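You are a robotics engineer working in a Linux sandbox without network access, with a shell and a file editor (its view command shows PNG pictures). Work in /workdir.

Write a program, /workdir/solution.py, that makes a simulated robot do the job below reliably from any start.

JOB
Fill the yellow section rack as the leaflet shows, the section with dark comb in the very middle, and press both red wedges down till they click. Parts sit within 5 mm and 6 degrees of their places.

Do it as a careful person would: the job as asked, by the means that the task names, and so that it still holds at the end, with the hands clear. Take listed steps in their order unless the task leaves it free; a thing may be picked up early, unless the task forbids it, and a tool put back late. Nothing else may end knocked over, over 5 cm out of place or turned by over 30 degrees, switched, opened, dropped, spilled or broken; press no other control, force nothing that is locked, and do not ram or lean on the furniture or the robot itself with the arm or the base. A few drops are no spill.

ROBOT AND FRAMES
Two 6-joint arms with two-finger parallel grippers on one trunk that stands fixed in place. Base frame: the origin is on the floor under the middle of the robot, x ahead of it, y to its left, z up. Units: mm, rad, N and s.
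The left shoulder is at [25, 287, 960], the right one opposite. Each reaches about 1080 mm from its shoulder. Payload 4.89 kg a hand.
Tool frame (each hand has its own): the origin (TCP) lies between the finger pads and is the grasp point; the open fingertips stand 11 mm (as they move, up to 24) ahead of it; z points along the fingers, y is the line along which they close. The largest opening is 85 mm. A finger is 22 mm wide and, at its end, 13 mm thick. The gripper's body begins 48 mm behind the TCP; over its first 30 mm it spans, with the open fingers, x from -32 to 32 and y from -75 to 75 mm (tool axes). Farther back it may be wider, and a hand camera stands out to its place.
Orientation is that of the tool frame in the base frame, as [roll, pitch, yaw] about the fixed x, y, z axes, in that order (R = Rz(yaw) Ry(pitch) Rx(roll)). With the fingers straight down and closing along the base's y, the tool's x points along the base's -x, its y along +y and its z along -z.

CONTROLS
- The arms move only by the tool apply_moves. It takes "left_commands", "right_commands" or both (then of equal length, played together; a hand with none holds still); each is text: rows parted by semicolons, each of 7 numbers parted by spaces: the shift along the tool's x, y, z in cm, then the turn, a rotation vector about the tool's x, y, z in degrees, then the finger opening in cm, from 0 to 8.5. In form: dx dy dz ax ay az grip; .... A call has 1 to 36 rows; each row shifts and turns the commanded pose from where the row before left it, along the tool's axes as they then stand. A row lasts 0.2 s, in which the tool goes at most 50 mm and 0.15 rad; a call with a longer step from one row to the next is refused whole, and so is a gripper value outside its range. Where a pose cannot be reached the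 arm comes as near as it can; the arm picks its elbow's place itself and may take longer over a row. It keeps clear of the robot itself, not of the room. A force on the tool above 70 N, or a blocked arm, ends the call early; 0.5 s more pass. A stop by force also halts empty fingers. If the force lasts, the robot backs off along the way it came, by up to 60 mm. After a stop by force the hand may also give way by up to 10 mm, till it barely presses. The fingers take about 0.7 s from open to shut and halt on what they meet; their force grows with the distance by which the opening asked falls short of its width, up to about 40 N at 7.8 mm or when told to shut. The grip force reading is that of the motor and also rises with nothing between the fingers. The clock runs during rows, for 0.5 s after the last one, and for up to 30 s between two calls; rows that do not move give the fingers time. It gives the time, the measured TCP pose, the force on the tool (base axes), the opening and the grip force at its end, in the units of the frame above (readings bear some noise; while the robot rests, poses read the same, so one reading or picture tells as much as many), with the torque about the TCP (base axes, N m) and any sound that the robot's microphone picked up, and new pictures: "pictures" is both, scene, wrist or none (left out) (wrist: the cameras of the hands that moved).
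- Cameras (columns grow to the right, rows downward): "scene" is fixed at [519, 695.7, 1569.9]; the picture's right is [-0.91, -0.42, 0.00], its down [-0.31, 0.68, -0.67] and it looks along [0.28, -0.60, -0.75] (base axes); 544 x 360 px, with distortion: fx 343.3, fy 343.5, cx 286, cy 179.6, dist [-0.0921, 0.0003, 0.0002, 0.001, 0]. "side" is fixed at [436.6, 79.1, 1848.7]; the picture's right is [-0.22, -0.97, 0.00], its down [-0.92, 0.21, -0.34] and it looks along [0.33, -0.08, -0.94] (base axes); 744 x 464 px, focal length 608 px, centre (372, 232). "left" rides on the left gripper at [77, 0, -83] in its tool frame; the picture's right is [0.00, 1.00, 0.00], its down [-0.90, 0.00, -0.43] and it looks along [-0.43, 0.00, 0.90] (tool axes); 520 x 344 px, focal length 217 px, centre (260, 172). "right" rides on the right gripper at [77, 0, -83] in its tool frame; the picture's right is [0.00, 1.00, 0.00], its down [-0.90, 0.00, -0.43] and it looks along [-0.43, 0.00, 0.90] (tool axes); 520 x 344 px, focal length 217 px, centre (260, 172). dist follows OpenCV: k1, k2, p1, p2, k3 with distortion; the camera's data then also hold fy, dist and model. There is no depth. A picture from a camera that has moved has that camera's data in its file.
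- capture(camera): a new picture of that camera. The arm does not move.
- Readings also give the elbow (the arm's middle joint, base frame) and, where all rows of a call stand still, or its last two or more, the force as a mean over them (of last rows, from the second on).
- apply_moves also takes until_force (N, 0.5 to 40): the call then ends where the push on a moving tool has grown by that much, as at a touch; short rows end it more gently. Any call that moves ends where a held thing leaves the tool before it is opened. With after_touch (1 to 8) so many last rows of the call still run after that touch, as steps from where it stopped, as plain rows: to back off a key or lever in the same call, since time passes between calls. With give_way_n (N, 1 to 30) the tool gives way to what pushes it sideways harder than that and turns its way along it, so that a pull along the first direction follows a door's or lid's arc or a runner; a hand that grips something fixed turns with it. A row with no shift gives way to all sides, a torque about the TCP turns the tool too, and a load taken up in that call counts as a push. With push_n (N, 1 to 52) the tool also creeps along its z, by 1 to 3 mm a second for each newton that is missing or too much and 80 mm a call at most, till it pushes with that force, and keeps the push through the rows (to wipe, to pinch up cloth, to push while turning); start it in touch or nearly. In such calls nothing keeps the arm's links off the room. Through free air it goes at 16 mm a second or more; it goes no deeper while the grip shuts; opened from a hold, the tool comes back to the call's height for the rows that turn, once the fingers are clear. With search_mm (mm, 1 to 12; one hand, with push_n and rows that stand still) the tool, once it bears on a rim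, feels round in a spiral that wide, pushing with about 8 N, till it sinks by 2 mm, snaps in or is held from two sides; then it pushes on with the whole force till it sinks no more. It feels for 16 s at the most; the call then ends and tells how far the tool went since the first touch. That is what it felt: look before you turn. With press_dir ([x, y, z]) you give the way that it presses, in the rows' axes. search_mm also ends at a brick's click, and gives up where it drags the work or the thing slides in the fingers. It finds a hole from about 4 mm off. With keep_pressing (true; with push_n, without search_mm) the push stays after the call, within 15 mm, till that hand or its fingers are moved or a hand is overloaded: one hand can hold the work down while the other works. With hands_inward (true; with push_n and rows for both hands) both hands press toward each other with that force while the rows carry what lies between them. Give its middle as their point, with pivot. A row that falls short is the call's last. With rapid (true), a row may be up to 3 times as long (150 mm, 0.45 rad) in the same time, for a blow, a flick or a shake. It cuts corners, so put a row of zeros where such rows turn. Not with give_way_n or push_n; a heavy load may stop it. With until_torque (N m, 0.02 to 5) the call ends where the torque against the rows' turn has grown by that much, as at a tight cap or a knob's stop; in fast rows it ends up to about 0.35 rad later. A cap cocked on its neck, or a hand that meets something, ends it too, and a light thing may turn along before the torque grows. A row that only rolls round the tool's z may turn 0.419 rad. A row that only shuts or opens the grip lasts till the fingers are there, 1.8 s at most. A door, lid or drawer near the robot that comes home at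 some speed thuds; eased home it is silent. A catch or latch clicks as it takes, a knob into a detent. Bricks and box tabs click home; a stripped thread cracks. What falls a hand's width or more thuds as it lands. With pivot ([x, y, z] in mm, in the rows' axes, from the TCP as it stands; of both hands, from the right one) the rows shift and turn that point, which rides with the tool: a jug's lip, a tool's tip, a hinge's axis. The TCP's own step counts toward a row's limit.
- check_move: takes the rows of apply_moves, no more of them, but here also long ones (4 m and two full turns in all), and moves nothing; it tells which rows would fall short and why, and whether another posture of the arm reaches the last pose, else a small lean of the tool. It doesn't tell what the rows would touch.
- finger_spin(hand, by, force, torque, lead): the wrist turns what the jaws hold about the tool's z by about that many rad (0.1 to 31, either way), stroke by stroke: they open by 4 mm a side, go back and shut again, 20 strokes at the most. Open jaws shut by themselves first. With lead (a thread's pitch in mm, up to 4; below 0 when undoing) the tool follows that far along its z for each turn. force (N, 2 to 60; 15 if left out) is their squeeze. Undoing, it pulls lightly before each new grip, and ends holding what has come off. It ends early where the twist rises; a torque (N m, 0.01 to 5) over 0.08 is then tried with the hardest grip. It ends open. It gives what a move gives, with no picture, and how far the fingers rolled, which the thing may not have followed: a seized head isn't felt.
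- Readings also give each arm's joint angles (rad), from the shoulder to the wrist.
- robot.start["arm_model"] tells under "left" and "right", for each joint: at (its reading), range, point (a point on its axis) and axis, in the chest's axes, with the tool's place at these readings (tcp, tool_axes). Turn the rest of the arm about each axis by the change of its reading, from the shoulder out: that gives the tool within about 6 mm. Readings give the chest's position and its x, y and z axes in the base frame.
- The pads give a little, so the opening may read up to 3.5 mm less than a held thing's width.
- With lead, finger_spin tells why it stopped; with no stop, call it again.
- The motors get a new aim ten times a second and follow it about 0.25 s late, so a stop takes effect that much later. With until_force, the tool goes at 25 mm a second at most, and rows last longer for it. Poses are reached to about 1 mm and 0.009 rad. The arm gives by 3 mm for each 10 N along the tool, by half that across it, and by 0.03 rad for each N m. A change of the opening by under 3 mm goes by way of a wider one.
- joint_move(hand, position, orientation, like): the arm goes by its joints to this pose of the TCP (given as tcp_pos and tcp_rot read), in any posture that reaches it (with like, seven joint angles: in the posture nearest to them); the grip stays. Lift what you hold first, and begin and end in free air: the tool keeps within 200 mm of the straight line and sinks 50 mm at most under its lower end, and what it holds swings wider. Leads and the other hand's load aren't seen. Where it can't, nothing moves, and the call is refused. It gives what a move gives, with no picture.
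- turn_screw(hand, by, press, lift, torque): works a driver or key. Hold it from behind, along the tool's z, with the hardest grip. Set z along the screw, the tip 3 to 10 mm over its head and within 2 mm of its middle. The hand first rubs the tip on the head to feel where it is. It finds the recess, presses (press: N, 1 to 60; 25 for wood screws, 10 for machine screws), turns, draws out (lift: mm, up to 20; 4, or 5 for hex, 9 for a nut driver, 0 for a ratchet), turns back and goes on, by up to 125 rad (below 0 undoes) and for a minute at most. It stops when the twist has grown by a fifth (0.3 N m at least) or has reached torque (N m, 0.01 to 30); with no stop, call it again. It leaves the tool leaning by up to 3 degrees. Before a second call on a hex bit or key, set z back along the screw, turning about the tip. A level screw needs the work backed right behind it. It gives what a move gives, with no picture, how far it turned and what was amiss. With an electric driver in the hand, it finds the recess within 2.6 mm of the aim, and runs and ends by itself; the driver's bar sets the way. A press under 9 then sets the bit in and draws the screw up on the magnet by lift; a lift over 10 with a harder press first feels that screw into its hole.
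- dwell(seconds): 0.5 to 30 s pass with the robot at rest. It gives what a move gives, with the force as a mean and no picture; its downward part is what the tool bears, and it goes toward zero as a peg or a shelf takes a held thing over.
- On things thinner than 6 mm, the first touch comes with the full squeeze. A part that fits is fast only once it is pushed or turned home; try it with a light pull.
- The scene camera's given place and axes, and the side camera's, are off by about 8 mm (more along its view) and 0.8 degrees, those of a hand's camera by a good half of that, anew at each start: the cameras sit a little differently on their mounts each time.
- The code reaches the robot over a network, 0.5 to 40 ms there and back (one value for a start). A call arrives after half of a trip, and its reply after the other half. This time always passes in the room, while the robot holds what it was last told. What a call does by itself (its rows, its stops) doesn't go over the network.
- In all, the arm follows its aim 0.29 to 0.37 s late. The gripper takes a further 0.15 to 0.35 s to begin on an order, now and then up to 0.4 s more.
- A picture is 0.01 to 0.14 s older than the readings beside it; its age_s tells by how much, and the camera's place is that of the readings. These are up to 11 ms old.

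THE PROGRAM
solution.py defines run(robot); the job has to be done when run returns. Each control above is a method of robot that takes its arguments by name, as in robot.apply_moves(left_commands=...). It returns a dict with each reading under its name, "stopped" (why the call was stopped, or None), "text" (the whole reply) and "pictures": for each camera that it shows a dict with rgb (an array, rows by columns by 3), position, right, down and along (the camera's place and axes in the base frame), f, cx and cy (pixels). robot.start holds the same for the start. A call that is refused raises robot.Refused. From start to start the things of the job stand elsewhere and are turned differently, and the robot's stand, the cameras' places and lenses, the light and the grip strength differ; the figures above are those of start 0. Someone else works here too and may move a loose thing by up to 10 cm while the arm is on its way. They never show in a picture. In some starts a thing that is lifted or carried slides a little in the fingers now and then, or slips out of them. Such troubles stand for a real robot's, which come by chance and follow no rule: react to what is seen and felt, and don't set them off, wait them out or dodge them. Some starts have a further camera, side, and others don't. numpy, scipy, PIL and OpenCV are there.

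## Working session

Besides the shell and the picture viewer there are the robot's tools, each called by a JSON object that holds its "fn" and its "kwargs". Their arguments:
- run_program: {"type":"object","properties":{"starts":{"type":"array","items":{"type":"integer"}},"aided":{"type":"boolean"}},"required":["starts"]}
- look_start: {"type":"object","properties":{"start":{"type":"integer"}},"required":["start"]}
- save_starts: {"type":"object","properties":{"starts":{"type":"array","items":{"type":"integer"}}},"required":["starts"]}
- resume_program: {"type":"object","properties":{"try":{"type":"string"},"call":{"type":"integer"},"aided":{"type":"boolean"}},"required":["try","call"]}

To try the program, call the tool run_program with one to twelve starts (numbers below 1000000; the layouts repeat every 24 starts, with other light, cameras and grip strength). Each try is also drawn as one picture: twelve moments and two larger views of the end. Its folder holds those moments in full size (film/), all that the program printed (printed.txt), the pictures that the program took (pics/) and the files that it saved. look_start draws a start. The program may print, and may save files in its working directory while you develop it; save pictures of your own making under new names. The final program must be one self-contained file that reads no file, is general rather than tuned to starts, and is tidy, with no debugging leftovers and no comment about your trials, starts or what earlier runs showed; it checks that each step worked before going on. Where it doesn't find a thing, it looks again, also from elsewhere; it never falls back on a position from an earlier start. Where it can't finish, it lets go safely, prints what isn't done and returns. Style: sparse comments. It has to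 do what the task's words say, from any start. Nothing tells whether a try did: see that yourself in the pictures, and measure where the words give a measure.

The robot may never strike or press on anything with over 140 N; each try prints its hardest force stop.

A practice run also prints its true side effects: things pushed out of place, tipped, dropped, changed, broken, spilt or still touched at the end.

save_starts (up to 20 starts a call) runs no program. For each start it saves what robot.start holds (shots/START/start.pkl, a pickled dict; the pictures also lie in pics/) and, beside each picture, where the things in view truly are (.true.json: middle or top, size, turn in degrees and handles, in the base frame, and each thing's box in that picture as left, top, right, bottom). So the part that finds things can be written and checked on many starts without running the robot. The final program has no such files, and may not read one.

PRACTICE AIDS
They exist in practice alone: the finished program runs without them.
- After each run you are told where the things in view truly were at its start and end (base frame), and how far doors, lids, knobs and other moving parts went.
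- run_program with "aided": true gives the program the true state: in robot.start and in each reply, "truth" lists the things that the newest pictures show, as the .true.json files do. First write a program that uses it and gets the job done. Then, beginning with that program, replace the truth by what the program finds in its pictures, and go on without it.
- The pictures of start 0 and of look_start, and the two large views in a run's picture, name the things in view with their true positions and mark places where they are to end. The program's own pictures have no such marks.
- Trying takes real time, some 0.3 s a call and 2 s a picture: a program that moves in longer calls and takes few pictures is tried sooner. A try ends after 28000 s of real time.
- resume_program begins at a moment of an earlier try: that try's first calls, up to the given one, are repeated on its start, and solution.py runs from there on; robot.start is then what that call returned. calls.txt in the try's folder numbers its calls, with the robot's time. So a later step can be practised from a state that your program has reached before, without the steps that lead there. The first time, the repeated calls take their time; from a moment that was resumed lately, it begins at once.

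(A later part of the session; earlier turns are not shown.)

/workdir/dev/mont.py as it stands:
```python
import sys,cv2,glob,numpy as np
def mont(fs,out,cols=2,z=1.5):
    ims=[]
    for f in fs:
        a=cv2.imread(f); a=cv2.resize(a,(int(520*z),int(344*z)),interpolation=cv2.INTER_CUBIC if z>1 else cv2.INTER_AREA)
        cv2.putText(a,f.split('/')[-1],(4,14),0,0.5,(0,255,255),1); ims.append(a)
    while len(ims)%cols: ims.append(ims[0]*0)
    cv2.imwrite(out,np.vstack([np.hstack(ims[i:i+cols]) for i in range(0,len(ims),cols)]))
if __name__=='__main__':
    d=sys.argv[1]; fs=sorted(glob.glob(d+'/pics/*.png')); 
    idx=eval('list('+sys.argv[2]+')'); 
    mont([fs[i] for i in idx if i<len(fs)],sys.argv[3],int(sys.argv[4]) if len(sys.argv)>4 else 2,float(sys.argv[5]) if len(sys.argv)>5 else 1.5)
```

```bash
cd /workdir; grep -n "grasp left <wedge" runs/014_start0/printed.txt; awk '/grasp left <wedge/{f=1} f' runs/014_start0/printed.txt | grep -v "chest axes" | cut -c1-150 | head -60; ls runs/014_start0/pics | tail -5; n=$(ls runs/014_start0/pics/*.png | wc -l); python3 dev/mont.py runs/014_start0 "range($n-4,$n)" v/a.png 2 1.8
```

```text
470:grasp left <wedge [673.2, 470.1, 842.0][0.0, 0.0, -7.9] sup=0.69/266> 212.0 [-0. -0.  3.] 0.0
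grasp left <wedge [673.2, 470.1, 842.0][0.0, 0.0, -7.9] sup=0.69/266> 212.0 [-0. -0.  3.] 0.0
   [349 r t=578.4 n=8  p=[559.9, -380.0, 1049.2] r=[0.09, -0.17, 0.32] F=[-0.8, 0.4, 0.2] M=[-0.03, -0.02, 0.01] w=85.3  ]
   [350 l t=582.5 n=17  p=[672.9, 470.9, 898.8] r=[0.02, -0.12, -8.06] F=[0.7, 0.8, 0.2] M=[-0.01, 0.02, 0.03] w=61.8  ]
   [351 picture 57 left]
confirm 1 <wedge [672.9, 471.1, 842.0][0.0, 0.0, -7.23] sup=0.70/161>
   [352 l t=584.2 n=4  p=[674.3, 470.5, 873.2] r=[0.03, -0.12, -7.2] F=[-0.3, 0.0, 0.2] M=[-0.02, -0.01, -0.01] w=61.8  ]
   [353 l t=585.3 n=2  p=[672.1, 471.0, 871.3] r=[0.03, -0.12, -7.2] F=[0.6, -0.3, 0.1] M=[-0.01, 0.02, -0.02] w=61.8  ]
   [354 l t=586.2 n=1  p=[673.2, 470.4, 871.3] r=[0.03, -0.12, -7.2] F=[-0.2, -0.3, -0.6] M=[0.04, -0.02, -0.04] w=61.8  ]
   [355 l t=588.7 n=9 5 p=[673.6, 471.0, 845.9] r=[0.03, -0.12, -7.2] F=[-0.3, -0.4, 0.1] M=[-0.04, -0.01, 0.03] w=61.8  ]
   [356 l t=591.1 n=2  p=[673.6, 471.0, 846.0] r=[0.03, -0.12, -7.2] F=[0.4, 0.1, -0.6] M=[0.01, 0.01, 0.0] w=46.2  ]
   [357 l t=593.0 n=6  p=[673.3, 471.5, 870.1] r=[0.03, -0.12, -7.2] F=[-0.8, -0.2, -0.6] M=[-0.01, -0.01, -0.01] w=46.2  ]
   [358 l t=595.1 n=7  p=[673.8, 471.0, 969.3] r=[0.03, -0.12, -7.2] F=[0.1, 0.5, -0.1] M=[0.0, 0.03, 0.01] w=46.2  ]
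   [359 l t=598.6 n=14  p=[628.8, 97.6, 969.9] r=[0.09, -0.12, -0.66] F=[0.3, 0.0, -0.5] M=[-0.01, 0.01, 0.0] w=46.2  ]
   [360 picture 58 left]
confirm 1 <rack [710.4, 12.4, 838.0][0.0, 0.0, -0.83] sup=0.98/246>
hold [(0.97)] [0.9, 0.2, -0.8][-0.32, -2.87, -0.23]
   [361 l t=600.4 n=4  p=[628.8, 99.0, 944.8] r=[0.45, 2.86, -0.62] F=[0.4, 0.2, 0.0] M=[-0.01, 0.03, -0.01] w=46.2  ]
   [362 l t=601.5 n=2  p=[629.0, 98.3, 942.4] r=[0.45, 2.86, -0.62] F=[0.0, 0.8, -0.3] M=[0.0, 0.0, 0.05] w=46.2  ]
   [363 picture 59 left]
   [364 r t=604.5 n=11  p=[539.8, -10.1, 928.1] r=[13.81, -43.52, 33.18] F=[0.6, -0.1, -0.2] M=[-0.05, -0.01, 0.02] w=85.3  ]
   [365 picture 60 right]
   [366 r t=607.5 n=11  p=[558.5, -379.7, 1049.7] r=[0.09, -0.11, -0.09] F=[0.3, 0.2, 0.3] M=[-0.03, 0.0, 0.01] w=85.3  ]
   [367 l t=609.0 n=4  p=[629.1, 98.3, 942.4] r=[0.45, 2.86, -0.62] F=[0.2, -1.0, 0.2] M=[0.01, -0.04, 0.01] w=46.2  ]
   [368 l t=610.5 n=4  p=[629.1, 98.3, 942.4] r=[0.45, 2.86, -0.62] F=[-0.9, -0.1, 0.1] M=[-0.03, -0.01, 0.0] w=46.2  ]
feel 0.23 [-82.72  85.07   3.59]
   [369 l t=611.6 n=2  p=[629.2, 98.0, 940.9] r=[0.45, 2.86, -0.62] F=[0.2, -0.2, -1.1] M=[0.0, 0.01, -0.02] w=46.2  ]
   [370 l t=613.1 n=4  p=[629.2, 98.0, 940.9] r=[0.45, 2.86, -0.62] F=[0.2, -0.7, 0.4] M=[0.01, 0.0, 0.01] w=46.2  ]
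feel -0.02 [-82.62  84.77   2.09]
   [371 l t=614.2 n=2  p=[629.2, 98.1, 939.6] r=[0.45, 2.86, -0.62] F=[0.2, 0.4, -0.2] M=[-0.01, 0.0, 0.01] w=46.2  ]
   [372 l t=615.7 n=4  p=[629.2, 98.1, 939.6] r=[0.45, 2.86, -0.62] F=[-0.6, 0.1, 0.7] M=[-0.05, -0.04, 0.02] w=46.2  ]
feel 0.22 [-82.62  84.87   0.79]
   [373 l t=616.9 n=2  p=[629.1, 97.9, 938.1] r=[0.45, 2.86, -0.62] F=[1.0, 0.6, 0.4] M=[0.0, 0.02, 0.02] w=46.2  ]
   [374 l t=618.4 n=4  p=[629.1, 97.9, 938.1] r=[0.45, 2.86, -0.62] F=[0.2, -0.7, -1.0] M=[0.01, -0.02, -0.02] w=46.2  ]
feel 0.18 [-82.72  84.67  -0.71]
   [375 l t=619.5 n=2  p=[628.7, 97.7, 937.5] r=[0.39, 2.69, -0.73] F=[0.6, 0.7, 4.0] M=[0.0, -0.02, -0.01] w=46.2  ]
   [376 l t=621.0 n=4  p=[628.7, 97.7, 937.5] r=[0.4, 2.81, -0.73] F=[0.9, 0.4, 3.3] M=[-0.02, 0.02, 0.02] w=46.2  ]
feel 3.71 [-83.01  84.36  -1.31]
   [377 l t=622.1 n=2  p=[629.2, 98.4, 937.7] r=[0.11, 2.92, -0.72] F=[-0.3, -1.8, 4.7] M=[-0.14, 0.12, 0.0] w=46.2  ]
   [378 l t=623.6 n=4  p=[629.3, 98.6, 937.7] r=[0.22, 2.92, -0.73] F=[-0.7, -1.9, 4.1] M=[-0.09, 0.1, 0.04] w=46.2  ]
feel 4.34 [-82.63  84.97  -1.11]
   [379 l t=624.7 n=2  p=[629.3, 98.7, 937.7] r=[0.22, 2.92, -0.73] F=[-0.5, -0.2, 3.7] M=[-0.04, 0.08, -0.01] w=46.2  ]
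   [380 l t=626.2 n=4  p=[629.4, 98.7, 937.7] r=[0.34, 2.81, -0.73] F=[0.0, -0.4, 3.5] M=[-0.04, 0.05, -0.06] w=46.2  ]
feel 4.25 [-82.33  85.27  -1.11]
   [381 l t=627.3 n=2  p=[629.4, 98.8, 937.7] r=[0.34, 2.81, -0.73] F=[0.5, 0.2, 4.0] M=[-0.05, 0.03, 0.0] w=46.2  ]
   [382 l t=628.9 n=4  p=[629.5, 98.8, 937.7] r=[0.34, 2.81, -0.73] F=[-0.6, -0.1, 3.9] M=[-0.03, 0.05, -0.01] w=46.2  ]
feel 4.26 [-82.23  85.37  -1.11]
   [383 l t=630.0 n=2  p=[629.2, 98.5, 937.7] r=[0.51, 2.69, -0.62] F=[1.2, 1.4, 4.4] M=[0.01, -0.06, 0.03] w=46.2  ]
   [384 l t=631.5 n=4  p=[629.3, 98.3, 937.7] r=[0.39, 2.69, -0.73] F=[0.5, 0.2, 4.2] M=[0.04, 0.05, -0.02] w=46.2  ]
feel 4.22 [-82.22  84.97  -1.11]
   [385 l t=632.6 n=2  p=[629.4, 98.3, 937.7] r=[0.4, 2.81, -0.73] F=[0.3, 0.0, 4.2] M=[-0.01, 0.04, -0.02] w=46.2  ]
   [386 l t=634.1 n=4  p=[629.4, 98.3, 937.7] r=[0.4, 2.81, -0.73] F=[-0.2, -0.1, 4.1] M=[0.05, 0.0, -0.04] w=46.2  ]
feel 4.57 [-82.32  84.97  -1.11]
   [387 l t=635.2 n=2  p=[628.8, 97.1, 937.7] r=[0.51, 2.8, -0.73] F=[1.1, 1.4, 2.1] M=[0.05, -0.02, -0.01] w=46.2  ]
   [388 l t=636.7 n=4  p=[628.7, 96.9, 937.7] r=[0.4, 2.81, -0.73] F=[0.6, 1.1, 2.4] M=[0.01, -0.06, -0.02] w=46.2  ]
feel 2.93 [-83.    83.56  -1.11]
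   [389 l t=637.8 n=2  p=[628.8, 96.8, 937.6] r=[0.4, 2.81, -0.73] F=[-0.7, 0.3, 5.1] M=[0.03, 0.02, -0.02] w=46.2  ]
   [390 l t=639.3 n=4  p=[628.7, 97.0, 937.6] r=[0.34, 2.81, -0.73] F=[0.7, -1.1, 4.3] M=[-0.1, 0.02, 0.03] w=46.2  ]
feel 4.9 [-83.    83.56  -1.21]
   [391 l t=640.5 n=2  p=[628.7, 97.2, 937.6] r=[0.22, 2.81, -0.73] F=[-0.2, 0.0, 4.1] M=[-0.09, 0.01, 0.05] w=46.2  ]
   [392 l t=642.0 n=4  p=[628.7, 97.3, 937.6] r=[0.34, 2.81, -0.73] F=[0.3, -1.1, 3.2] M=[-0.06, -0.01, 0.04] w=46.2  ]
403_left.png
406_left.json
406_left.png
408_right.json
408_right.png
```

View /workdir/v/a.png

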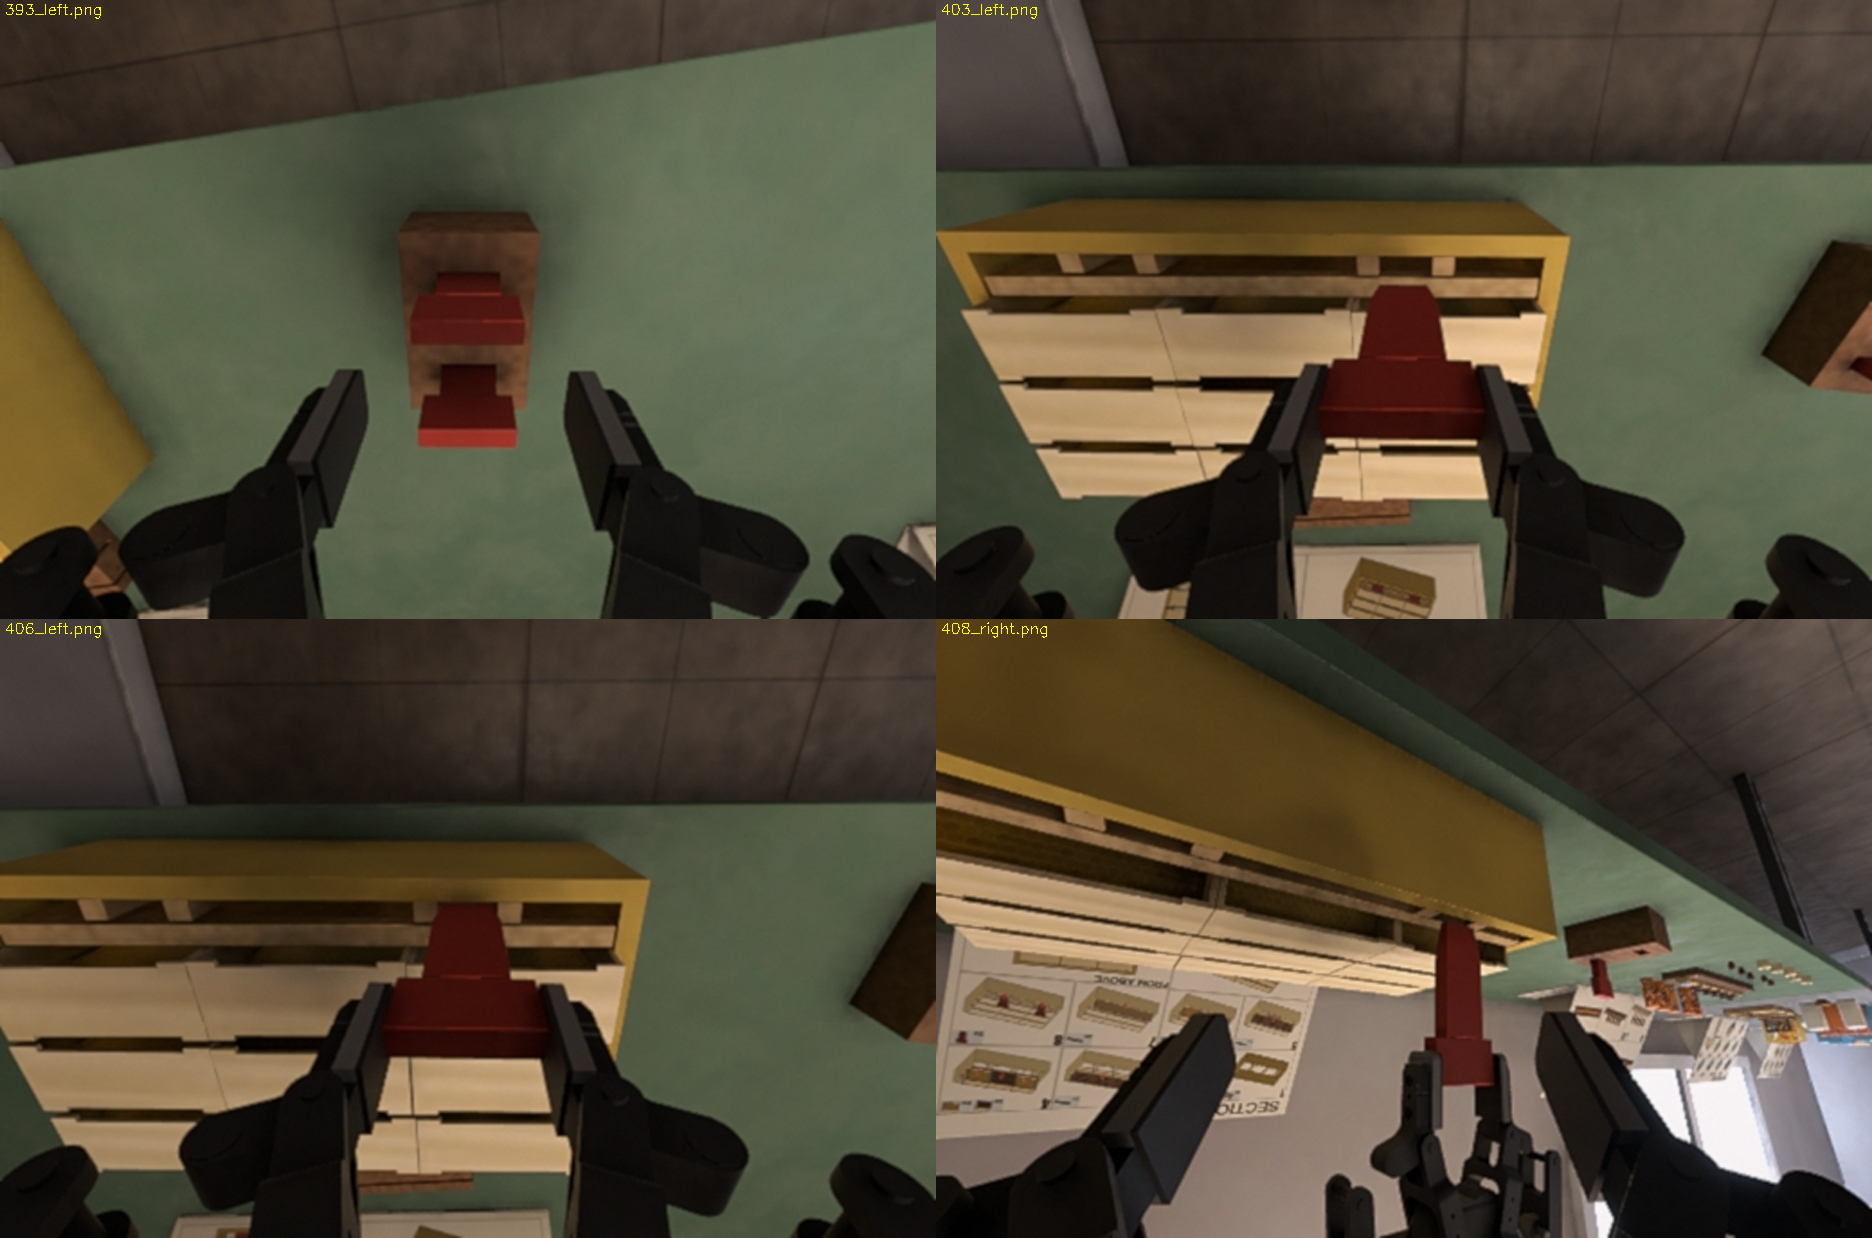

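```bash
cd /workdir; ls; wc -l src/* dev/*; cat build.sh; cat src/a_core.py src/b_vision.py
```

```text
build.sh
dev
ov.py
pics
runs
shots
solution.py
src
start0
v
   86 src/a_core.py
  250 src/b_vision.py
  133 src/c_hand.py
  198 src/d_scene.py
  349 src/e_job.py
   46 dev/base.py
   18 dev/e1.py
   36 dev/e2.py
   12 dev/e3.py
   23 dev/e4.py
   52 dev/e5.py
   27 dev/e6.py
   27 dev/e7.py
   53 dev/e8.py
   10 dev/eh.py
   30 dev/f1.py
   39 dev/f2.py
   19 dev/f3.py
   98 dev/fit.py
   42 dev/ik.py
   19 dev/lay.py
   12 dev/mont.py
  124 dev/p1.pkl
   16 dev/s1.py
   28 dev/t0.py
   19 dev/t1.py
   33 dev/t2.py
   19 dev/trace.py
   17 dev/w1.py
 1835 total
#!/bin/bash
cd /workdir
{ cat src/a_core.py; for f in b_vision c_hand d_scene e_job; do echo; echo; cat src/$f.py; done; cat dev/trace.py; [ -n "$1" ] && cat $1; } > solution.py
python3 -c "import ast;ast.parse(open('solution.py').read())"
"""Fill the section rack: three rows of sections, two separators, the follower board, two wedges."""
import itertools

import cv2
import numpy as np
from scipy.spatial.transform import Rotation

TABLE = 740.0
UP = np.array([0.0, 0.0, 1.0])


class Trouble(Exception):
    """A step did not go as planned."""


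class Slipped(Trouble):
    """The thing has left the fingers."""


# ---------------------------------------------------------------- geometry

def frame(at=(0, 0, 0), turn=(0, 0, 0)):
    """A 4x4 pose from a position and a rotation vector in degrees."""
    pose = np.eye(4)
    pose[:3, :3] = Rotation.from_rotvec(np.radians(turn)).as_matrix()
    pose[:3, 3] = at
    return pose


def tool(at, heading=180.0, pitch=0.0):
    """Fingers down, the camera toward `heading`; a positive pitch raises the camera."""
    return frame(at, (0, 0, heading)) @ frame(turn=(180, 0, 0)) @ frame(turn=(0, pitch, 0))


def inv(pose):
    return np.linalg.inv(pose)


def carry(pose, points):
    return np.asarray(points, float) @ pose[:3, :3].T + pose[:3, 3]


def turn_of(pose):
    return np.degrees(Rotation.from_matrix(pose[:3, :3]).as_rotvec())


def yaw_of(pose):
    return np.degrees(np.arctan2(pose[1, 0], pose[0, 0]))


def tilt_of(pose):
    return np.degrees(np.arccos(np.clip(pose[2, 2], -1, 1)))


def shifted(pose, by):
    return frame(by) @ pose


def norm(vector):
    return float(np.linalg.norm(vector))


def box(xs, ys, zs):
    return np.sort(np.array([xs, ys, zs], float), axis=1).T


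def ring(points):
    return list(zip(points, points[1:] + points[:1]))


def rectangle(xs, ys, z=0):
    return ring([(xs[0], ys[0], z), (xs[1], ys[0], z), (xs[1], ys[1], z), (xs[0], ys[1], z)])


def blocked(origin, points, solids):
    """Which lines of sight pass through one of the (pose, boxes) solids."""
    hit = np.zeros(len(points), bool)
    for pose, boxes in solids:
        eye = carry(inv(pose), origin)
        rays = carry(inv(pose), points) - eye
        scale = 1 / np.where(abs(rays) < 1e-9, 1e-9, rays)
        for low, high in boxes:
            a, b = (low + 0.3 - eye) * scale, (high - 0.3 - eye) * scale
            enter, leave = np.minimum(a, b).max(1), np.maximum(a, b).min(1)
            hit |= (enter < leave) & (enter < 1) & (leave > 0)
    return hit
# ---------------------------------------------------------------- shapes
# Each shape has its origin in the middle of its top, x across it and y along it.

class Shape:
    """The outline runs counter-clockwise round the top; `tint` is a colour mix in which that stands out."""

    def __init__(self, name, size, top, tint, outline, others, boxes, spacing):
        self.name, self.size, self.top = name, np.array(size, float), top
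        self.tint = np.array(tint, np.float32) / norm(tint)
        self.grip_width = size[0]
        self.outline, self.boxes = np.array(outline, float), boxes
        self.points, self.tangents = self.sample(outline + others, spacing)
        self.on_outline = np.arange(len(self.points)) < len(self.sample(outline, spacing)[0])

    @staticmethod
    def sample(edges, spacing):
        points, tangents = [], []
        for a, b in np.array(edges, float):
            length = norm(b - a)
            count = max(1, int(length / spacing))
            points += [a + (b - a) * (1 + (length - 2) * (i + 0.5) / count) / length for i in range(count)]
            tangents += [(b - a) / length] * count
        return np.array(points), np.array(tangents)


def uprights(x, y, low, high):
    return [((a * x, b * y, low), (a * x, b * y, high)) for a in (-1, 1) for b in (-1, 1)]


def section_shape():
    half = [(23.5, -54), (23.5, -40), (20.7, -40), (20.7, 40), (23.5, 40), (23.5, 54)]
    outline = ring([(x, y, 0) for x, y in half] + [(-x, -y, 0) for x, y in half])
    others = uprights(23.5, 54, -108, 0) + [((-23.5, y, -108), (23.5, y, -108)) for y in (-54, 54)]
    boxes = [box((-20.7, 20.7), (-54, 54), (-3, 0)), box((-2, 2), (-54, 54), (-108, 0)),
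             box((-23.5, 23.5), (51, 54), (-108, 0)), box((-23.5, 23.5), (-54, -51), (-108, 0))]
    return Shape('section', (47, 108, 108), TABLE + 108, (1, 0.5, 0.5), outline, others, boxes, 3)


def board_shape(name, thick, long, high, top, tint):
    x, y = thick / 2, long / 2
    others = uprights(x, y, -high, 0) + rectangle((-x, x), (-y, y), -high)
    return Shape(name, (thick, long, high), top, tint, rectangle((-x, x), (-y, y)), others,
                 [box((-x, x), (-y, y), (-high, 0))], 4)


def wedge_shape():
    others = rectangle((-5.5, 5.5), (-23, 23), -26) + uprights(5.5, 23, -26, 0) + uprights(5.5, 15, -80, -26)
    boxes = [box((-5.5, 5.5), (-23, 23), (-26, 0)), box((-5.5, 5.5), (-15, 15), (-96, -25))]
    return Shape('wedge', (11, 46, 96), TABLE + 102, (1, -0.7, 0), rectangle((-5.5, 5.5), (-23, 23)), others, boxes, 2)


def rack_shape():
    outline = rectangle((-101.5, 101.5), (-175.5, 175.5)) + rectangle((89.5, -89.5), (-163.5, 163.5))
    boxes = [box((s * 89.5, s * 101.5), (-175.5, 175.5), (-98, 0)) for s in (-1, 1)]
    boxes += [box((-101.5, 101.5), (s * 163.5, s * 175.5), (-98, 0)) for s in (-1, 1)]
    others = []
    for y in (-106.5, -63.5, 63.5, 106.5):
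        others += rectangle((-89.5, -78), (y - 6, y + 6))[:3]
        boxes.append(box((-90, -78), (y - 6, y + 6), (-98, 0)))
    return Shape('rack', (203, 351, 98), TABLE + 98, (0.6, 0.5, -1), outline, others, boxes, 4)


SECTION, WEDGE, RACK = section_shape(), wedge_shape(), rack_shape()
SEPARATOR = board_shape('separator', 3, 337, 89, TABLE + 95, (1, -0.2, 0))
FOLLOWER = board_shape('follower board', 12, 323, 90, TABLE + 96, (1, 0.5, 0))

# How far a fit may move a thing: along and about its own x, y, z, in mm and degrees.
FIXED = (0, 0, 0, 0, 0, 0)
STANDING = (30, 30, 0, 0, 0, 10)
FREE = (10, 10, 10, 5, 5, 5)


class Thing:
    def __init__(self, shape, pose):
        self.shape, self.pose = shape, pose
        self.support, self.seen = 0.0, 0
        self.dark = False
        self.seat = None

    @property
    def at(self):
        return self.pose[:3, 3]

    def solid(self):
        return self.pose, self.shape.boxes


# ---------------------------------------------------------------- vision

class View:
    """A picture of a hand's camera, with the grippers masked out."""

    def __init__(self, picture, hand, hands):
        self.hand, self.f = hand, picture['f']
        self.centre = np.array([picture['cx'], picture['cy']]) - 0.5
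        self.image = cv2.GaussianBlur(np.asarray(picture['rgb'], np.float32), (0, 0), 0.6)
        u, _, v = np.linalg.svd(np.array([picture['right'], picture['down'], picture['along']], float).T)
        self.given = frame(picture['position'])
        self.given[:3, :3] = u @ v
        self.grippers = [(shifted(h.pose, -h.bias), gripper_boxes(h.opening, camera=h is not hand)) for h in hands]
        self.mask()

    def mask(self):
        height, width = self.image.shape[:2]
        pixels = np.stack(np.meshgrid(np.arange(1.5, width, 4), np.arange(1.5, height, 4)), -1)
        rays = np.dstack([(pixels - self.centre) / self.f, np.ones(pixels.shape[:2])]).reshape(-1, 3)
        camera = self.given @ self.hand.mount
        covered = blocked(camera[:3, 3], carry(camera, rays * 900), self.grippers).reshape(pixels.shape[:2])
        self.clear = cv2.resize((~covered).astype(np.float32), (width, height), interpolation=cv2.INTER_NEAREST)
        self.clear = cv2.erode(self.clear, np.ones((5, 5)), borderType=cv2.BORDER_CONSTANT, borderValue=0)

    @property
    def camera(self):
        return shifted(self.given @ self.hand.mount, self.hand.bias)

    def project(self, points):
        local = carry(inv(self.camera), points)
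        pixels = self.centre + self.f * local[..., :2] / np.maximum(local[..., 2:], 1)
        return np.where(local[..., 2:] > 20, pixels, -99), local

    def read(self, image, pixels):
        maps = np.clip(pixels, -99, 9999).astype(np.float32)
        return cv2.remap(image, maps[..., 0], maps[..., 1], cv2.INTER_LINEAR)

    def shows(self, points, solids):
        pixels, _ = self.project(points)
        shown = self.read(self.clear, pixels[None])[0] > 0.9
        shown[shown] = ~blocked(self.camera[:3, 3], points[shown], solids)
        return shown

    def colours(self, points, solids):
        shown = self.shows(points, solids)
        return self.read(self.image, self.project(points)[0][None])[0][shown]

    def edges(self, thing, solids, radius):
        """Looks for each edge point of a thing along its normal; also counts the points in view."""
        points = carry(thing.pose, thing.shape.points)
        pixels, _ = self.project(points)
        along = self.project(points + thing.shape.tangents @ thing.pose[:3, :3].T)[0] - pixels
        scale = np.linalg.norm(along, axis=1)
        index = np.flatnonzero(self.shows(points, solids) & (scale > 0.25))
        if not len(index):
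            return index, pixels[index], pixels[index], 0
        pixels, along = pixels[index], along[index] / scale[index, None]
        normals = along[:, ::-1] * (1, -1)
        steps = np.arange(-radius - 1.5, radius + 1.6, 0.5)
        line = pixels[:, None] + steps[:, None] * normals[:, None]
        profile = sum(self.read(self.image, line + k * along[:, None]) for k in (-1.5, 0, 1.5)) / 3
        change = profile[:, 4:] - profile[:, :-4]
        slope = np.linalg.norm(change, axis=2)
        before, here, after, steps = slope[:, :-2], slope[:, 1:-1], slope[:, 2:], steps[3:-3]
        peaks = (here >= before) & (here > after) & (here > 9)
        inverse = thing.shape.on_outline[index, None] & (change[:, 1:-1] @ thing.shape.tint < 0)
        merit = peaks * np.sqrt(here) * np.exp(-0.5 * (steps / radius) ** 2) * np.where(inverse, 0.2, 1)
        if radius > 3:
            peaks &= ~inverse
            merit *= peaks
        best = np.arange(len(index)), merit.argmax(1)
        bend = np.minimum(before[best] - 2 * here[best] + after[best], -1e-6)
        offset = steps[best[1]] + 0.25 * (before[best] - after[best]) / bend
        found = peaks.any(1)
        return index[found], (pixels + offset[:, None] * normals)[found], normals[found], len(index)


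def residuals(view, thing, index, pixels, normals):
    """Misses in pixels, and their slopes for the thing's pose and the camera's."""
    body = thing.shape.points[index]
    now, local = view.project(carry(thing.pose, body))
    flat = local[:, :2] / local[:, 2:]
    slope = np.column_stack([normals, -(normals * flat).sum(1)]) * view.f / local[:, 2:]
    own = slope @ (view.camera[:3, :3].T @ thing.pose[:3, :3])
    return (((pixels - now) * normals).sum(1), np.hstack([own, np.radians(np.cross(body, own))]),
            np.hstack([-slope, np.radians(np.cross(slope, local))]))


def fit(freedom, views, others=(), radii=(6, 4, 2.5, 1.5), mounts=()):
    """Moves things ({thing: freedom}), and the mounts of some hands' cameras, onto the edges in the views."""
    things = list(freedom)
    slots = {item: slice(6 * i, 6 * i + 6) for i, item in enumerate(things + list(mounts))}
    spread = np.concatenate([freedom[t] for t in things] + [(3, 3, 6, 0.4, 0.4, 0.4)] * len(mounts))
    prior = np.diag(1 / np.maximum(spread, 1e-5) ** 2)
    moved = np.zeros(len(spread))
    for radius in radii:
        solids = [t.solid() for t in things] + [t.solid() for t in others if t not in freedom]
        matches = [(v, t, v.edges(t, solids, radius)) for v in views for t in things]
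        for _ in range(3):
            matrix, vector = prior.copy(), -prior @ moved
            for view, thing, (index, pixels, normals, _) in matches:
                if not len(index):
                    continue
                miss, by_thing, by_camera = residuals(view, thing, index, pixels, normals)
                rows = np.zeros((len(index), len(spread)))
                rows[:, slots[thing]] = by_thing
                if view.hand in slots:
                    rows[:, slots[view.hand]] = by_camera
                weight = 1 / (1 + (miss / max(0.35, radius / 5)) ** 2)
                matrix += rows.T @ (rows * weight[:, None])
                vector += rows.T @ (miss * weight)
            step = np.linalg.solve(matrix, vector)
            moved += step
            for thing in things:
                thing.pose = thing.pose @ frame(*step[slots[thing]].reshape(2, 3))
            for hand in mounts:
                hand.mount = hand.mount @ frame(*step[slots[hand]].reshape(2, 3))
    for thing in things:
        own = [(v, m) for v, t, m in matches if t is thing]
        thing.seen = sum(m[3] for _, m in own)
        hits = sum((abs(residuals(v, thing, *m[:3])[0]) < 0.6 + 0.4 * v.f / norm(v.camera[:3, 3] - thing.at)).sum()
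                   for v, m in own if len(m[0]))
        thing.support = hits / max(thing.seen, 20)


def search(outline, tint, views, plane, span, angles, count=1, solids=(), grain=2.0):
    """Best places of a flat outline in the xy plane of `plane`, as (score, pose)."""
    margin = np.linalg.norm(outline, axis=2).max() + 4
    xs, ys = (np.arange(-s - margin, s + margin, grain) for s in span)
    grid = carry(plane, np.stack(np.meshgrid(xs, ys, 0, indexing='ij'), -1)[:, :, 0])
    field, cover = np.zeros(grid.shape[:2] + (2,), np.float32), np.zeros(grid.shape[:2], np.float32)
    for view in views:
        pixels, local = view.project(grid)
        shown = view.read(view.clear, pixels) * (local[..., 2] < 520)
        if solids:
            shown *= ~blocked(view.camera[:3, 3], grid.reshape(-1, 3), solids).reshape(shown.shape)
        flat = cv2.GaussianBlur(view.read(view.image @ tint, pixels), (0, 0), 0.8)
        slope = np.dstack(np.gradient(flat))
        field += slope * (shown / np.sqrt((slope ** 2).sum(2) + 16))[..., None]
        cover += shown
    field /= np.maximum(cover, 1)[..., None]
    points, tangents = Shape.sample(outline, grain)
    across = abs(tangents[:, 0]) > 0.7
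    inward = np.cross(UP, tangents) * np.where(across, 0.35 / across.sum(), 0.65 / (~across).sum())[:, None]
    half = int(margin / grain)
    best, best_angle = np.zeros(cover.shape, np.float32), np.zeros(cover.shape)
    for angle in angles:
        turn = frame(turn=(0, 0, angle))
        cells = np.round(carry(turn, points)[:, :2] / grain).astype(int) + half
        kernel = np.zeros((2 * half + 1, 2 * half + 1, 2), np.float32)
        np.add.at(kernel, tuple(cells.T), carry(turn, inward)[:, :2])
        score = sum(cv2.filter2D(field[..., k], -1, kernel[..., k], borderType=cv2.BORDER_CONSTANT) for k in (0, 1))
        best_angle[score > best] = angle
        best = np.maximum(best, score)
    best[abs(xs) > span[0]] = 0
    best[:, abs(ys) > span[1]] = 0
    places = []
    for _ in range(count):
        i, j = np.unravel_index(best.argmax(), best.shape)
        places.append((float(best[i, j]), plane @ frame((xs[i], ys[j], 0), (0, 0, best_angle[i, j]))))
        near = abs(carry(inv(places[-1][1]), grid))
        best[(near[..., 0] < 14) & (near[..., 1] < 1.6 * outline[..., 1].max())] = 0
    return places
```

```bash
cd /workdir; cat src/c_hand.py src/d_scene.py
```

```text
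# ---------------------------------------------------------------- hands

HOME = tool((0, 0, 0))


def fingertip(opening):
    """How far the fingertips stand ahead of the TCP."""
    return float(np.interp(opening, [0, 12, 41, 60, 85], [24.2, 24.2, 22.3, 19, 11]))


def gripper_boxes(opening, camera=True):
    half, tip = opening / 2, fingertip(opening)
    boxes = [box((-32, 32), (-42, 42), (-250, -57))] + [box((32, 92), (-48, 48), (-125, -80))] * camera
    for s in (-1, 1):
        boxes += [box((-11.5, 11.5), (s * (half - 1), s * (half + 13)), (tip - 40, tip)),
                  box((-18, 18), (s * max(half - 6, 0), s * (half + 22)), (-70, tip - 40)),
                  box((-18, 18), (0, s * max(half + 30, 62)), (-90, tip - 64))]
    return boxes


class Hand:
    def __init__(self, robot, readings, name):
        self.robot, self.readings, self.name = robot, readings, name
        self.side = 1 if name == 'left' else -1
        self.grip = min(self.opening, 85.0)
        self.mount = np.eye(4)
        self.bias = np.zeros(3)
        self.held, self.hold = None, None
        self.base = np.array(readings['arm_model'][name]['point'][0]) + readings['chest position']

    def read(self, key):
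        return np.array(self.readings[f'{self.name}_{key}'], float)

    @property
    def pose(self):
        pose = frame(self.read('tcp_pos') + self.bias)
        pose[:3, :3] = Rotation.from_euler('xyz', self.read('tcp_rot')).as_matrix()
        return pose

    @property
    def opening(self):
        return float(self.read('grip_width'))

    def wrist(self, pose):
        """Spare reach at a pose, and where the outermost wrist joint lies."""
        centre = pose[:3, 3] - 242 * pose[:3, 2] - self.base
        angle = np.arctan2(centre[1], centre[0]) + self.side * np.arcsin(134 / max(norm(centre[:2]), 135))
        across = np.array([-np.sin(angle), np.cos(angle), 0])
        link = np.cross(pose[:3, 2], across)
        joint = centre - 100 * link / norm(link) + self.side * 134 * across
        return 817 - norm(joint), joint + self.base

    def spare(self, pose):
        return self.wrist(pose)[0]

    def raised(self, pose, height, pivot=None):
        """The pose lifted, and leant back about the pivot's long axis as far as the reach demands."""
        pivot = frame(pose[:3, 3]) if pivot is None else pivot
        for lean in np.arange(0, 25, 0.5):
            lifted = shifted(pivot @ frame(turn=(0, -lean, 0)) @ inv(pivot) @ pose, height * UP)
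            if self.spare(lifted) > 9:
                break
        return lifted

    def play(self, rows, **options):
        """Runs rows of (shift, turn) in tool axes; returns why they were stopped, if so."""
        for first in range(0, len(rows), 36):
            text = '; '.join(' '.join(f'{v:.4f}' for v in (*np.divide(shift, 10), *turn, self.grip / 10))
                             for shift, turn in rows[first:first + 36])
            reply = self.robot.apply_moves(**{self.name + '_commands': text}, **options)
            self.readings.update(reply)
            trace(self, rows, options, reply)
            if self.held and self.grip == 0 and self.opening < self.held.shape.grip_width / 2:
                raise Slipped(f'the {self.held.shape.name} left the fingers')
            if reply['stopped']:
                return reply['stopped']
        return None

    def still(self, rows=1):
        return self.play([(np.zeros(3), np.zeros(3))] * rows)

    def fingers(self, opening):
        self.grip = opening
        self.still(2)

    def route(self, targets, step, turn_step=7.0):
        """Poses along straight lines; the turn never passes the wrist's far stop."""
        poses = [self.pose]
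        for target in targets:
            start = poses[-1]
            a, b = turn_of(start @ inv(HOME)), turn_of(target @ inv(HOME))
            line = target[:3, 3] - start[:3, 3]
            count = int(max(1, np.ceil(norm(line) / step), np.ceil(norm(b - a) / turn_step)))
            poses += [frame(start[:3, 3] + line * k, a + (b - a) * k) @ HOME
                      for k in np.arange(1, count + 1) / count]
        return poses

    def move(self, *targets, step=40.0, **options):
        poses = self.route(targets, step)
        steps = [inv(a) @ b for a, b in zip(poses, poses[1:])]
        rows = [(s[:3, 3], turn_of(s)) for s in steps]
        if options:
            return self.play(rows, **options)
        stopped = self.play(rows + [(np.zeros(3), np.zeros(3))])
        if stopped or norm((self.pose - targets[-1])[:3, 3]) > 15:
            raise Trouble(f'the {self.name} hand did not get to its place ({stopped or "fell short"})')
        return None

    def shift(self, by, step=2.0, **options):
        """A shift in base axes that leaves the commanded orientation alone."""
        count = int(max(1, np.ceil(norm(by) / step)))
        return self.play([(self.pose[:3, :3].T @ by / count, np.zeros(3))] * count, **options)

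    def aim(self, point, target, axes=np.eye(3), within=(0.6, 0.6, 0.8), tries=5):
        """Brings a point given in tool axes onto a target, by shifts alone."""
        for _ in range(tries):
            miss = axes.T @ (target - carry(self.pose, point))
            if (abs(miss) <= within).all():
                return
            self.shift(axes @ np.where(abs(miss) > np.divide(within, 2), miss, 0), step=2.0)

    def align(self, target, within=0.4):
        for _ in range(3):
            miss = turn_of(inv(self.pose) @ target)
            if abs(miss).max() <= within:
                return
            count = int(np.ceil(norm(miss)))
            self.play([(np.zeros(3), miss / count)] * count)

    def load(self):
        """Force and torque on the resting tool."""
        self.still(4)
        return self.read('mean force'), self.read('moment')
# ---------------------------------------------------------------- what is where

STOCK = {SECTION: 9, FOLLOWER: 1, SEPARATOR: 2, WEDGE: 2}
LEAST_SCORE = {SECTION: 0.6, FOLLOWER: 0.6, SEPARATOR: 0.33, WEDGE: 0.7, RACK: 0.35}
LEAST_SUPPORT = {SECTION: 0.6, FOLLOWER: 0.5, SEPARATOR: 0.5, WEDGE: 0.45, RACK: 0.7}
ANGLES = {SECTION: np.arange(-90, 90, 4), WEDGE: np.arange(-90, 90, 6), RACK: np.arange(-36, 37, 1.5),
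          FOLLOWER: np.arange(-36, 37, 0.8), SEPARATOR: np.arange(-36, 37, 0.6)}
LEANING = (30, 30, 0, 0, 2, 10)


class Scene:
    def __init__(self, robot):
        self.robot, self.readings = robot, dict(robot.start)
        self.hands = [Hand(robot, self.readings, name) for name in ('left', 'right')]
        self.rack = None
        self.loose, self.placed = [], []

    def other(self, hand):
        return self.hands[hand is self.hands[0]]

    def things(self):
        for thing in self.placed:
            thing.pose = self.rack.pose @ thing.seat
        held = [hand for hand in self.hands if hand.held]
        for hand in held:
            hand.held.pose = hand.pose @ hand.hold
        return [self.rack] + self.loose + self.placed + [hand.held for hand in held]

    def local(self, pose):
        return inv(self.rack.pose) @ pose

    def park(self, hand):
        rest = tool((560, hand.side * 380, 1050))
        if norm(hand.pose[:3, 3] - rest[:3, 3]) > 30:
            self.travel(hand, rest)

    def travel(self, hand, target):
        """Moves an empty hand above everything on the table."""
        start, safe = hand.pose, TABLE + 175
        way = [hand.raised(start, safe - start[2, 3])] if start[2, 3] < safe - 10 else []
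        if target[2, 3] < safe - 10:
            way.append(hand.raised(target, safe - target[2, 3]))
        hand.move(*way, target)

    def look(self, hand, pose=None):
        if pose is not None:
            self.travel(hand, pose)
        picture = self.robot.capture(camera=hand.name)['pictures'][hand.name]
        record(self, hand, picture)
        return View(picture, hand, self.hands)

    def round_of_views(self, hand, calibrating):
        s, (x, y) = hand.side, self.rack.at[:2]
        x, y = min(x, 780), np.clip(y, -60, 100)
        poses = [tool((790, s * 350, 990), s * 270, 10)]
        if calibrating:
            poses += [tool((x, y + s * 40, 950), s * 270, 10), tool((x + 10, y, 930), 180, 15)]
        poses += [tool((x, y + s * 20, 940), s * 90, 10), tool((860, s * 100, 950), s * 90),
                  tool((790, s * 250, 1000), s * 90, 10)]
        return [self.look(hand, hand.raised(pose, 0)) for pose in poses]

    def calibrate(self, hand):
        """Finds the rack and, from several views of it, how the hand's camera really sits."""
        self.park(self.other(hand))
        for attempt in range(4):
            views = [self.look(hand, tool((700 - 30 * attempt, hand.side * (300 - 90 * attempt), 1040)))]
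            score, pose = search(RACK.outline, RACK.tint, views, frame((760, 0, RACK.top)), (180, 220),
                                 ANGLES[RACK], grain=3)[0]
            if score < LEAST_SCORE[RACK]:
                continue
            self.rack = Thing(RACK, pose)
            views += self.round_of_views(hand, True)
            hand.mount = np.eye(4)
            fit({self.rack: STANDING}, views, radii=(12, 9, 7, 5, 3), mounts=[hand])
            for view in views:
                view.mask()
            fit({self.rack: STANDING}, views, radii=(2, 1.5), mounts=[hand])
            note('calibrated', hand.name, self.rack, hand.mount)
            if self.rack.support > 0.85:
                return views
        raise Trouble('the rack was not found')

    def survey(self):
        left, right = self.hands
        views = self.calibrate(right)
        by_right = self.rack.at
        self.take_stock(views, (SECTION,))
        more = self.calibrate(left)
        if norm(self.rack.at - by_right) < 4:
            right.bias = self.rack.at - by_right
        self.take_stock(views + more)
        self.find_dark_comb(views + more)

    def resurvey(self, first):
        """Forgets the loose things and looks for them anew."""
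        views = []
        for hand in (self.other(first), first):
            self.park(self.other(hand))
            hand.fingers(85)
            views += [self.look(hand, tool((690, hand.side * 280, 1040)))] + self.round_of_views(hand, False)
        self.find_rack(first, views[-5:])
        self.loose = []
        self.take_stock(views)
        self.find_dark_comb(views)

    def vacant(self, thing):
        """Whether a thing at this place would be clear of all the others."""
        line = carry(thing.pose, [(0, k * thing.shape.size[1], 0) for k in (-0.4, -0.2, 0, 0.2, 0.4)])
        for other in self.things():
            reach = other.shape.size[:2] / 2 + (thing.shape.size[0] / 2 - 3, 0)
            if other is not thing and (abs(carry(inv(other.pose), line)[:, :2]) < np.maximum(reach, 8)).all(1).any():
                return False
        return True

    def confirm(self, thing, views, radii=(6, 4, 2.5, 1.5)):
        fit({thing: LEANING if thing.shape is SEPARATOR else STANDING}, views, self.things(), radii)
        thing.pose = frame((*thing.at[:2], thing.shape.top), (0, 0, (yaw_of(thing.pose) + 90) % 180 - 90))
        note('confirm', len(views), thing)
        return thing.support > LEAST_SUPPORT[thing.shape]

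    def candidates(self, shape, views, centre, span, count):
        angles = ANGLES[shape]
        for board in self.loose:
            if shape is SEPARATOR and board.shape is FOLLOWER:
                angles = yaw_of(board.pose) + np.arange(-2, 2.1, 0.5)
        places = search(shape.outline, shape.tint, views, frame((*centre, shape.top)), span, angles, count,
                        grain=1.5 if shape in (SEPARATOR, WEDGE) else 2)
        note('candidates', shape.name, [round(score, 2) for score, _ in places])
        return [pose for score, pose in places if score > LEAST_SCORE[shape]]

    def take_stock(self, views, shapes=tuple(STOCK)):
        for shape in shapes:
            missing = STOCK[shape] - sum(t.shape is shape for t in self.loose + self.placed)
            span = (240, 580) if shape in (SECTION, WEDGE) else (200, 220)
            for pose in self.candidates(shape, views, (820, 0), span, STOCK[shape] + 5) if missing else ():
                thing = Thing(shape, pose)
                if missing and self.vacant(thing) and self.confirm(thing, views, (4, 2.5, 1.5)):
                    self.loose.append(thing)
                    missing -= 1

    def comb_shade(self, section, views):
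        points = carry(section.pose, [(x, y, z) for x in (-2.5, 2.5) for y in range(-36, 37, 8)
                                      for z in range(-88, -20, 6)])
        solids = [t.solid() for t in self.things()]
        colours = [np.zeros((0, 3))]
        for view in views:
            sight = carry(inv(section.pose), view.camera[:3, 3]) + (0, 0, 54)
            if abs(sight[0]) > 0.3 * norm(sight):
                colours.append(view.colours(points, solids))
        colours = np.vstack(colours)
        if len(colours) < 10:
            return np.nan
        red, green, _ = np.median(colours, 0)
        return green * green / max(red, 1)

    def find_dark_comb(self, views):
        """Marks the section whose comb is clearly darker than the others'."""
        sections = [t for t in self.loose if t.shape is SECTION]
        if any(t.dark for t in self.placed) or not sections:
            return
        for _ in range(4):
            shades = np.array([self.comb_shade(t, views) for t in sections])
            note('shades', np.round(shades, 1))
            known = np.sort(shades[np.isfinite(shades)])
            if len(known) > 1 and known[0] < 0.62 * np.median(known[1:]) and known[0] < 0.8 * known[1]:
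                sections[int(np.nanargmin(shades))].dark = True
                return
            doubtful = sections[int(np.argmin(np.nan_to_num(shades)))]
            hand = self.hands[bool(doubtful.at[1] < 0)]
            self.park(self.other(hand))
            spot = carry(doubtful.pose, (-40, 0, 110))
            spot[1] = np.clip(spot[1], -380, 500)
            views = views + [self.look(hand, hand.raised(tool(spot, yaw_of(doubtful.pose) + 180), 0))]

    def relocate(self, thing, views):
        """Confirms a thing where it was, or else searches around there."""
        before = thing.pose
        if self.confirm(thing, views) and norm(thing.at - before[:3, 3]) < 12:
            return True
        for thing.pose in self.candidates(thing.shape, views, before[:2, 3], (130, 130), 5):
            if (thing is self.rack or self.vacant(thing)) and self.confirm(thing, views):
                return True
        thing.pose = before
        return False

    def find_rack(self, hand, views):
        if self.relocate(self.rack, views):
            return
        looker = self.other(hand) if hand.held else hand
        if hand.held:
            hand.move(hand.raised(shifted(hand.pose, (0, hand.side * 150, 0)), 20))
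        x, y = self.rack.at[:2]
        for spot in ((x - 40, y + looker.side * 110, 1030), (x - 90, y + looker.side * 190, 1060)):
            if self.relocate(self.rack, [self.look(looker, looker.raised(tool(spot), 0))]):
                if hand.held:
                    self.park(looker)
                return
        raise Trouble('the rack was not found')
```

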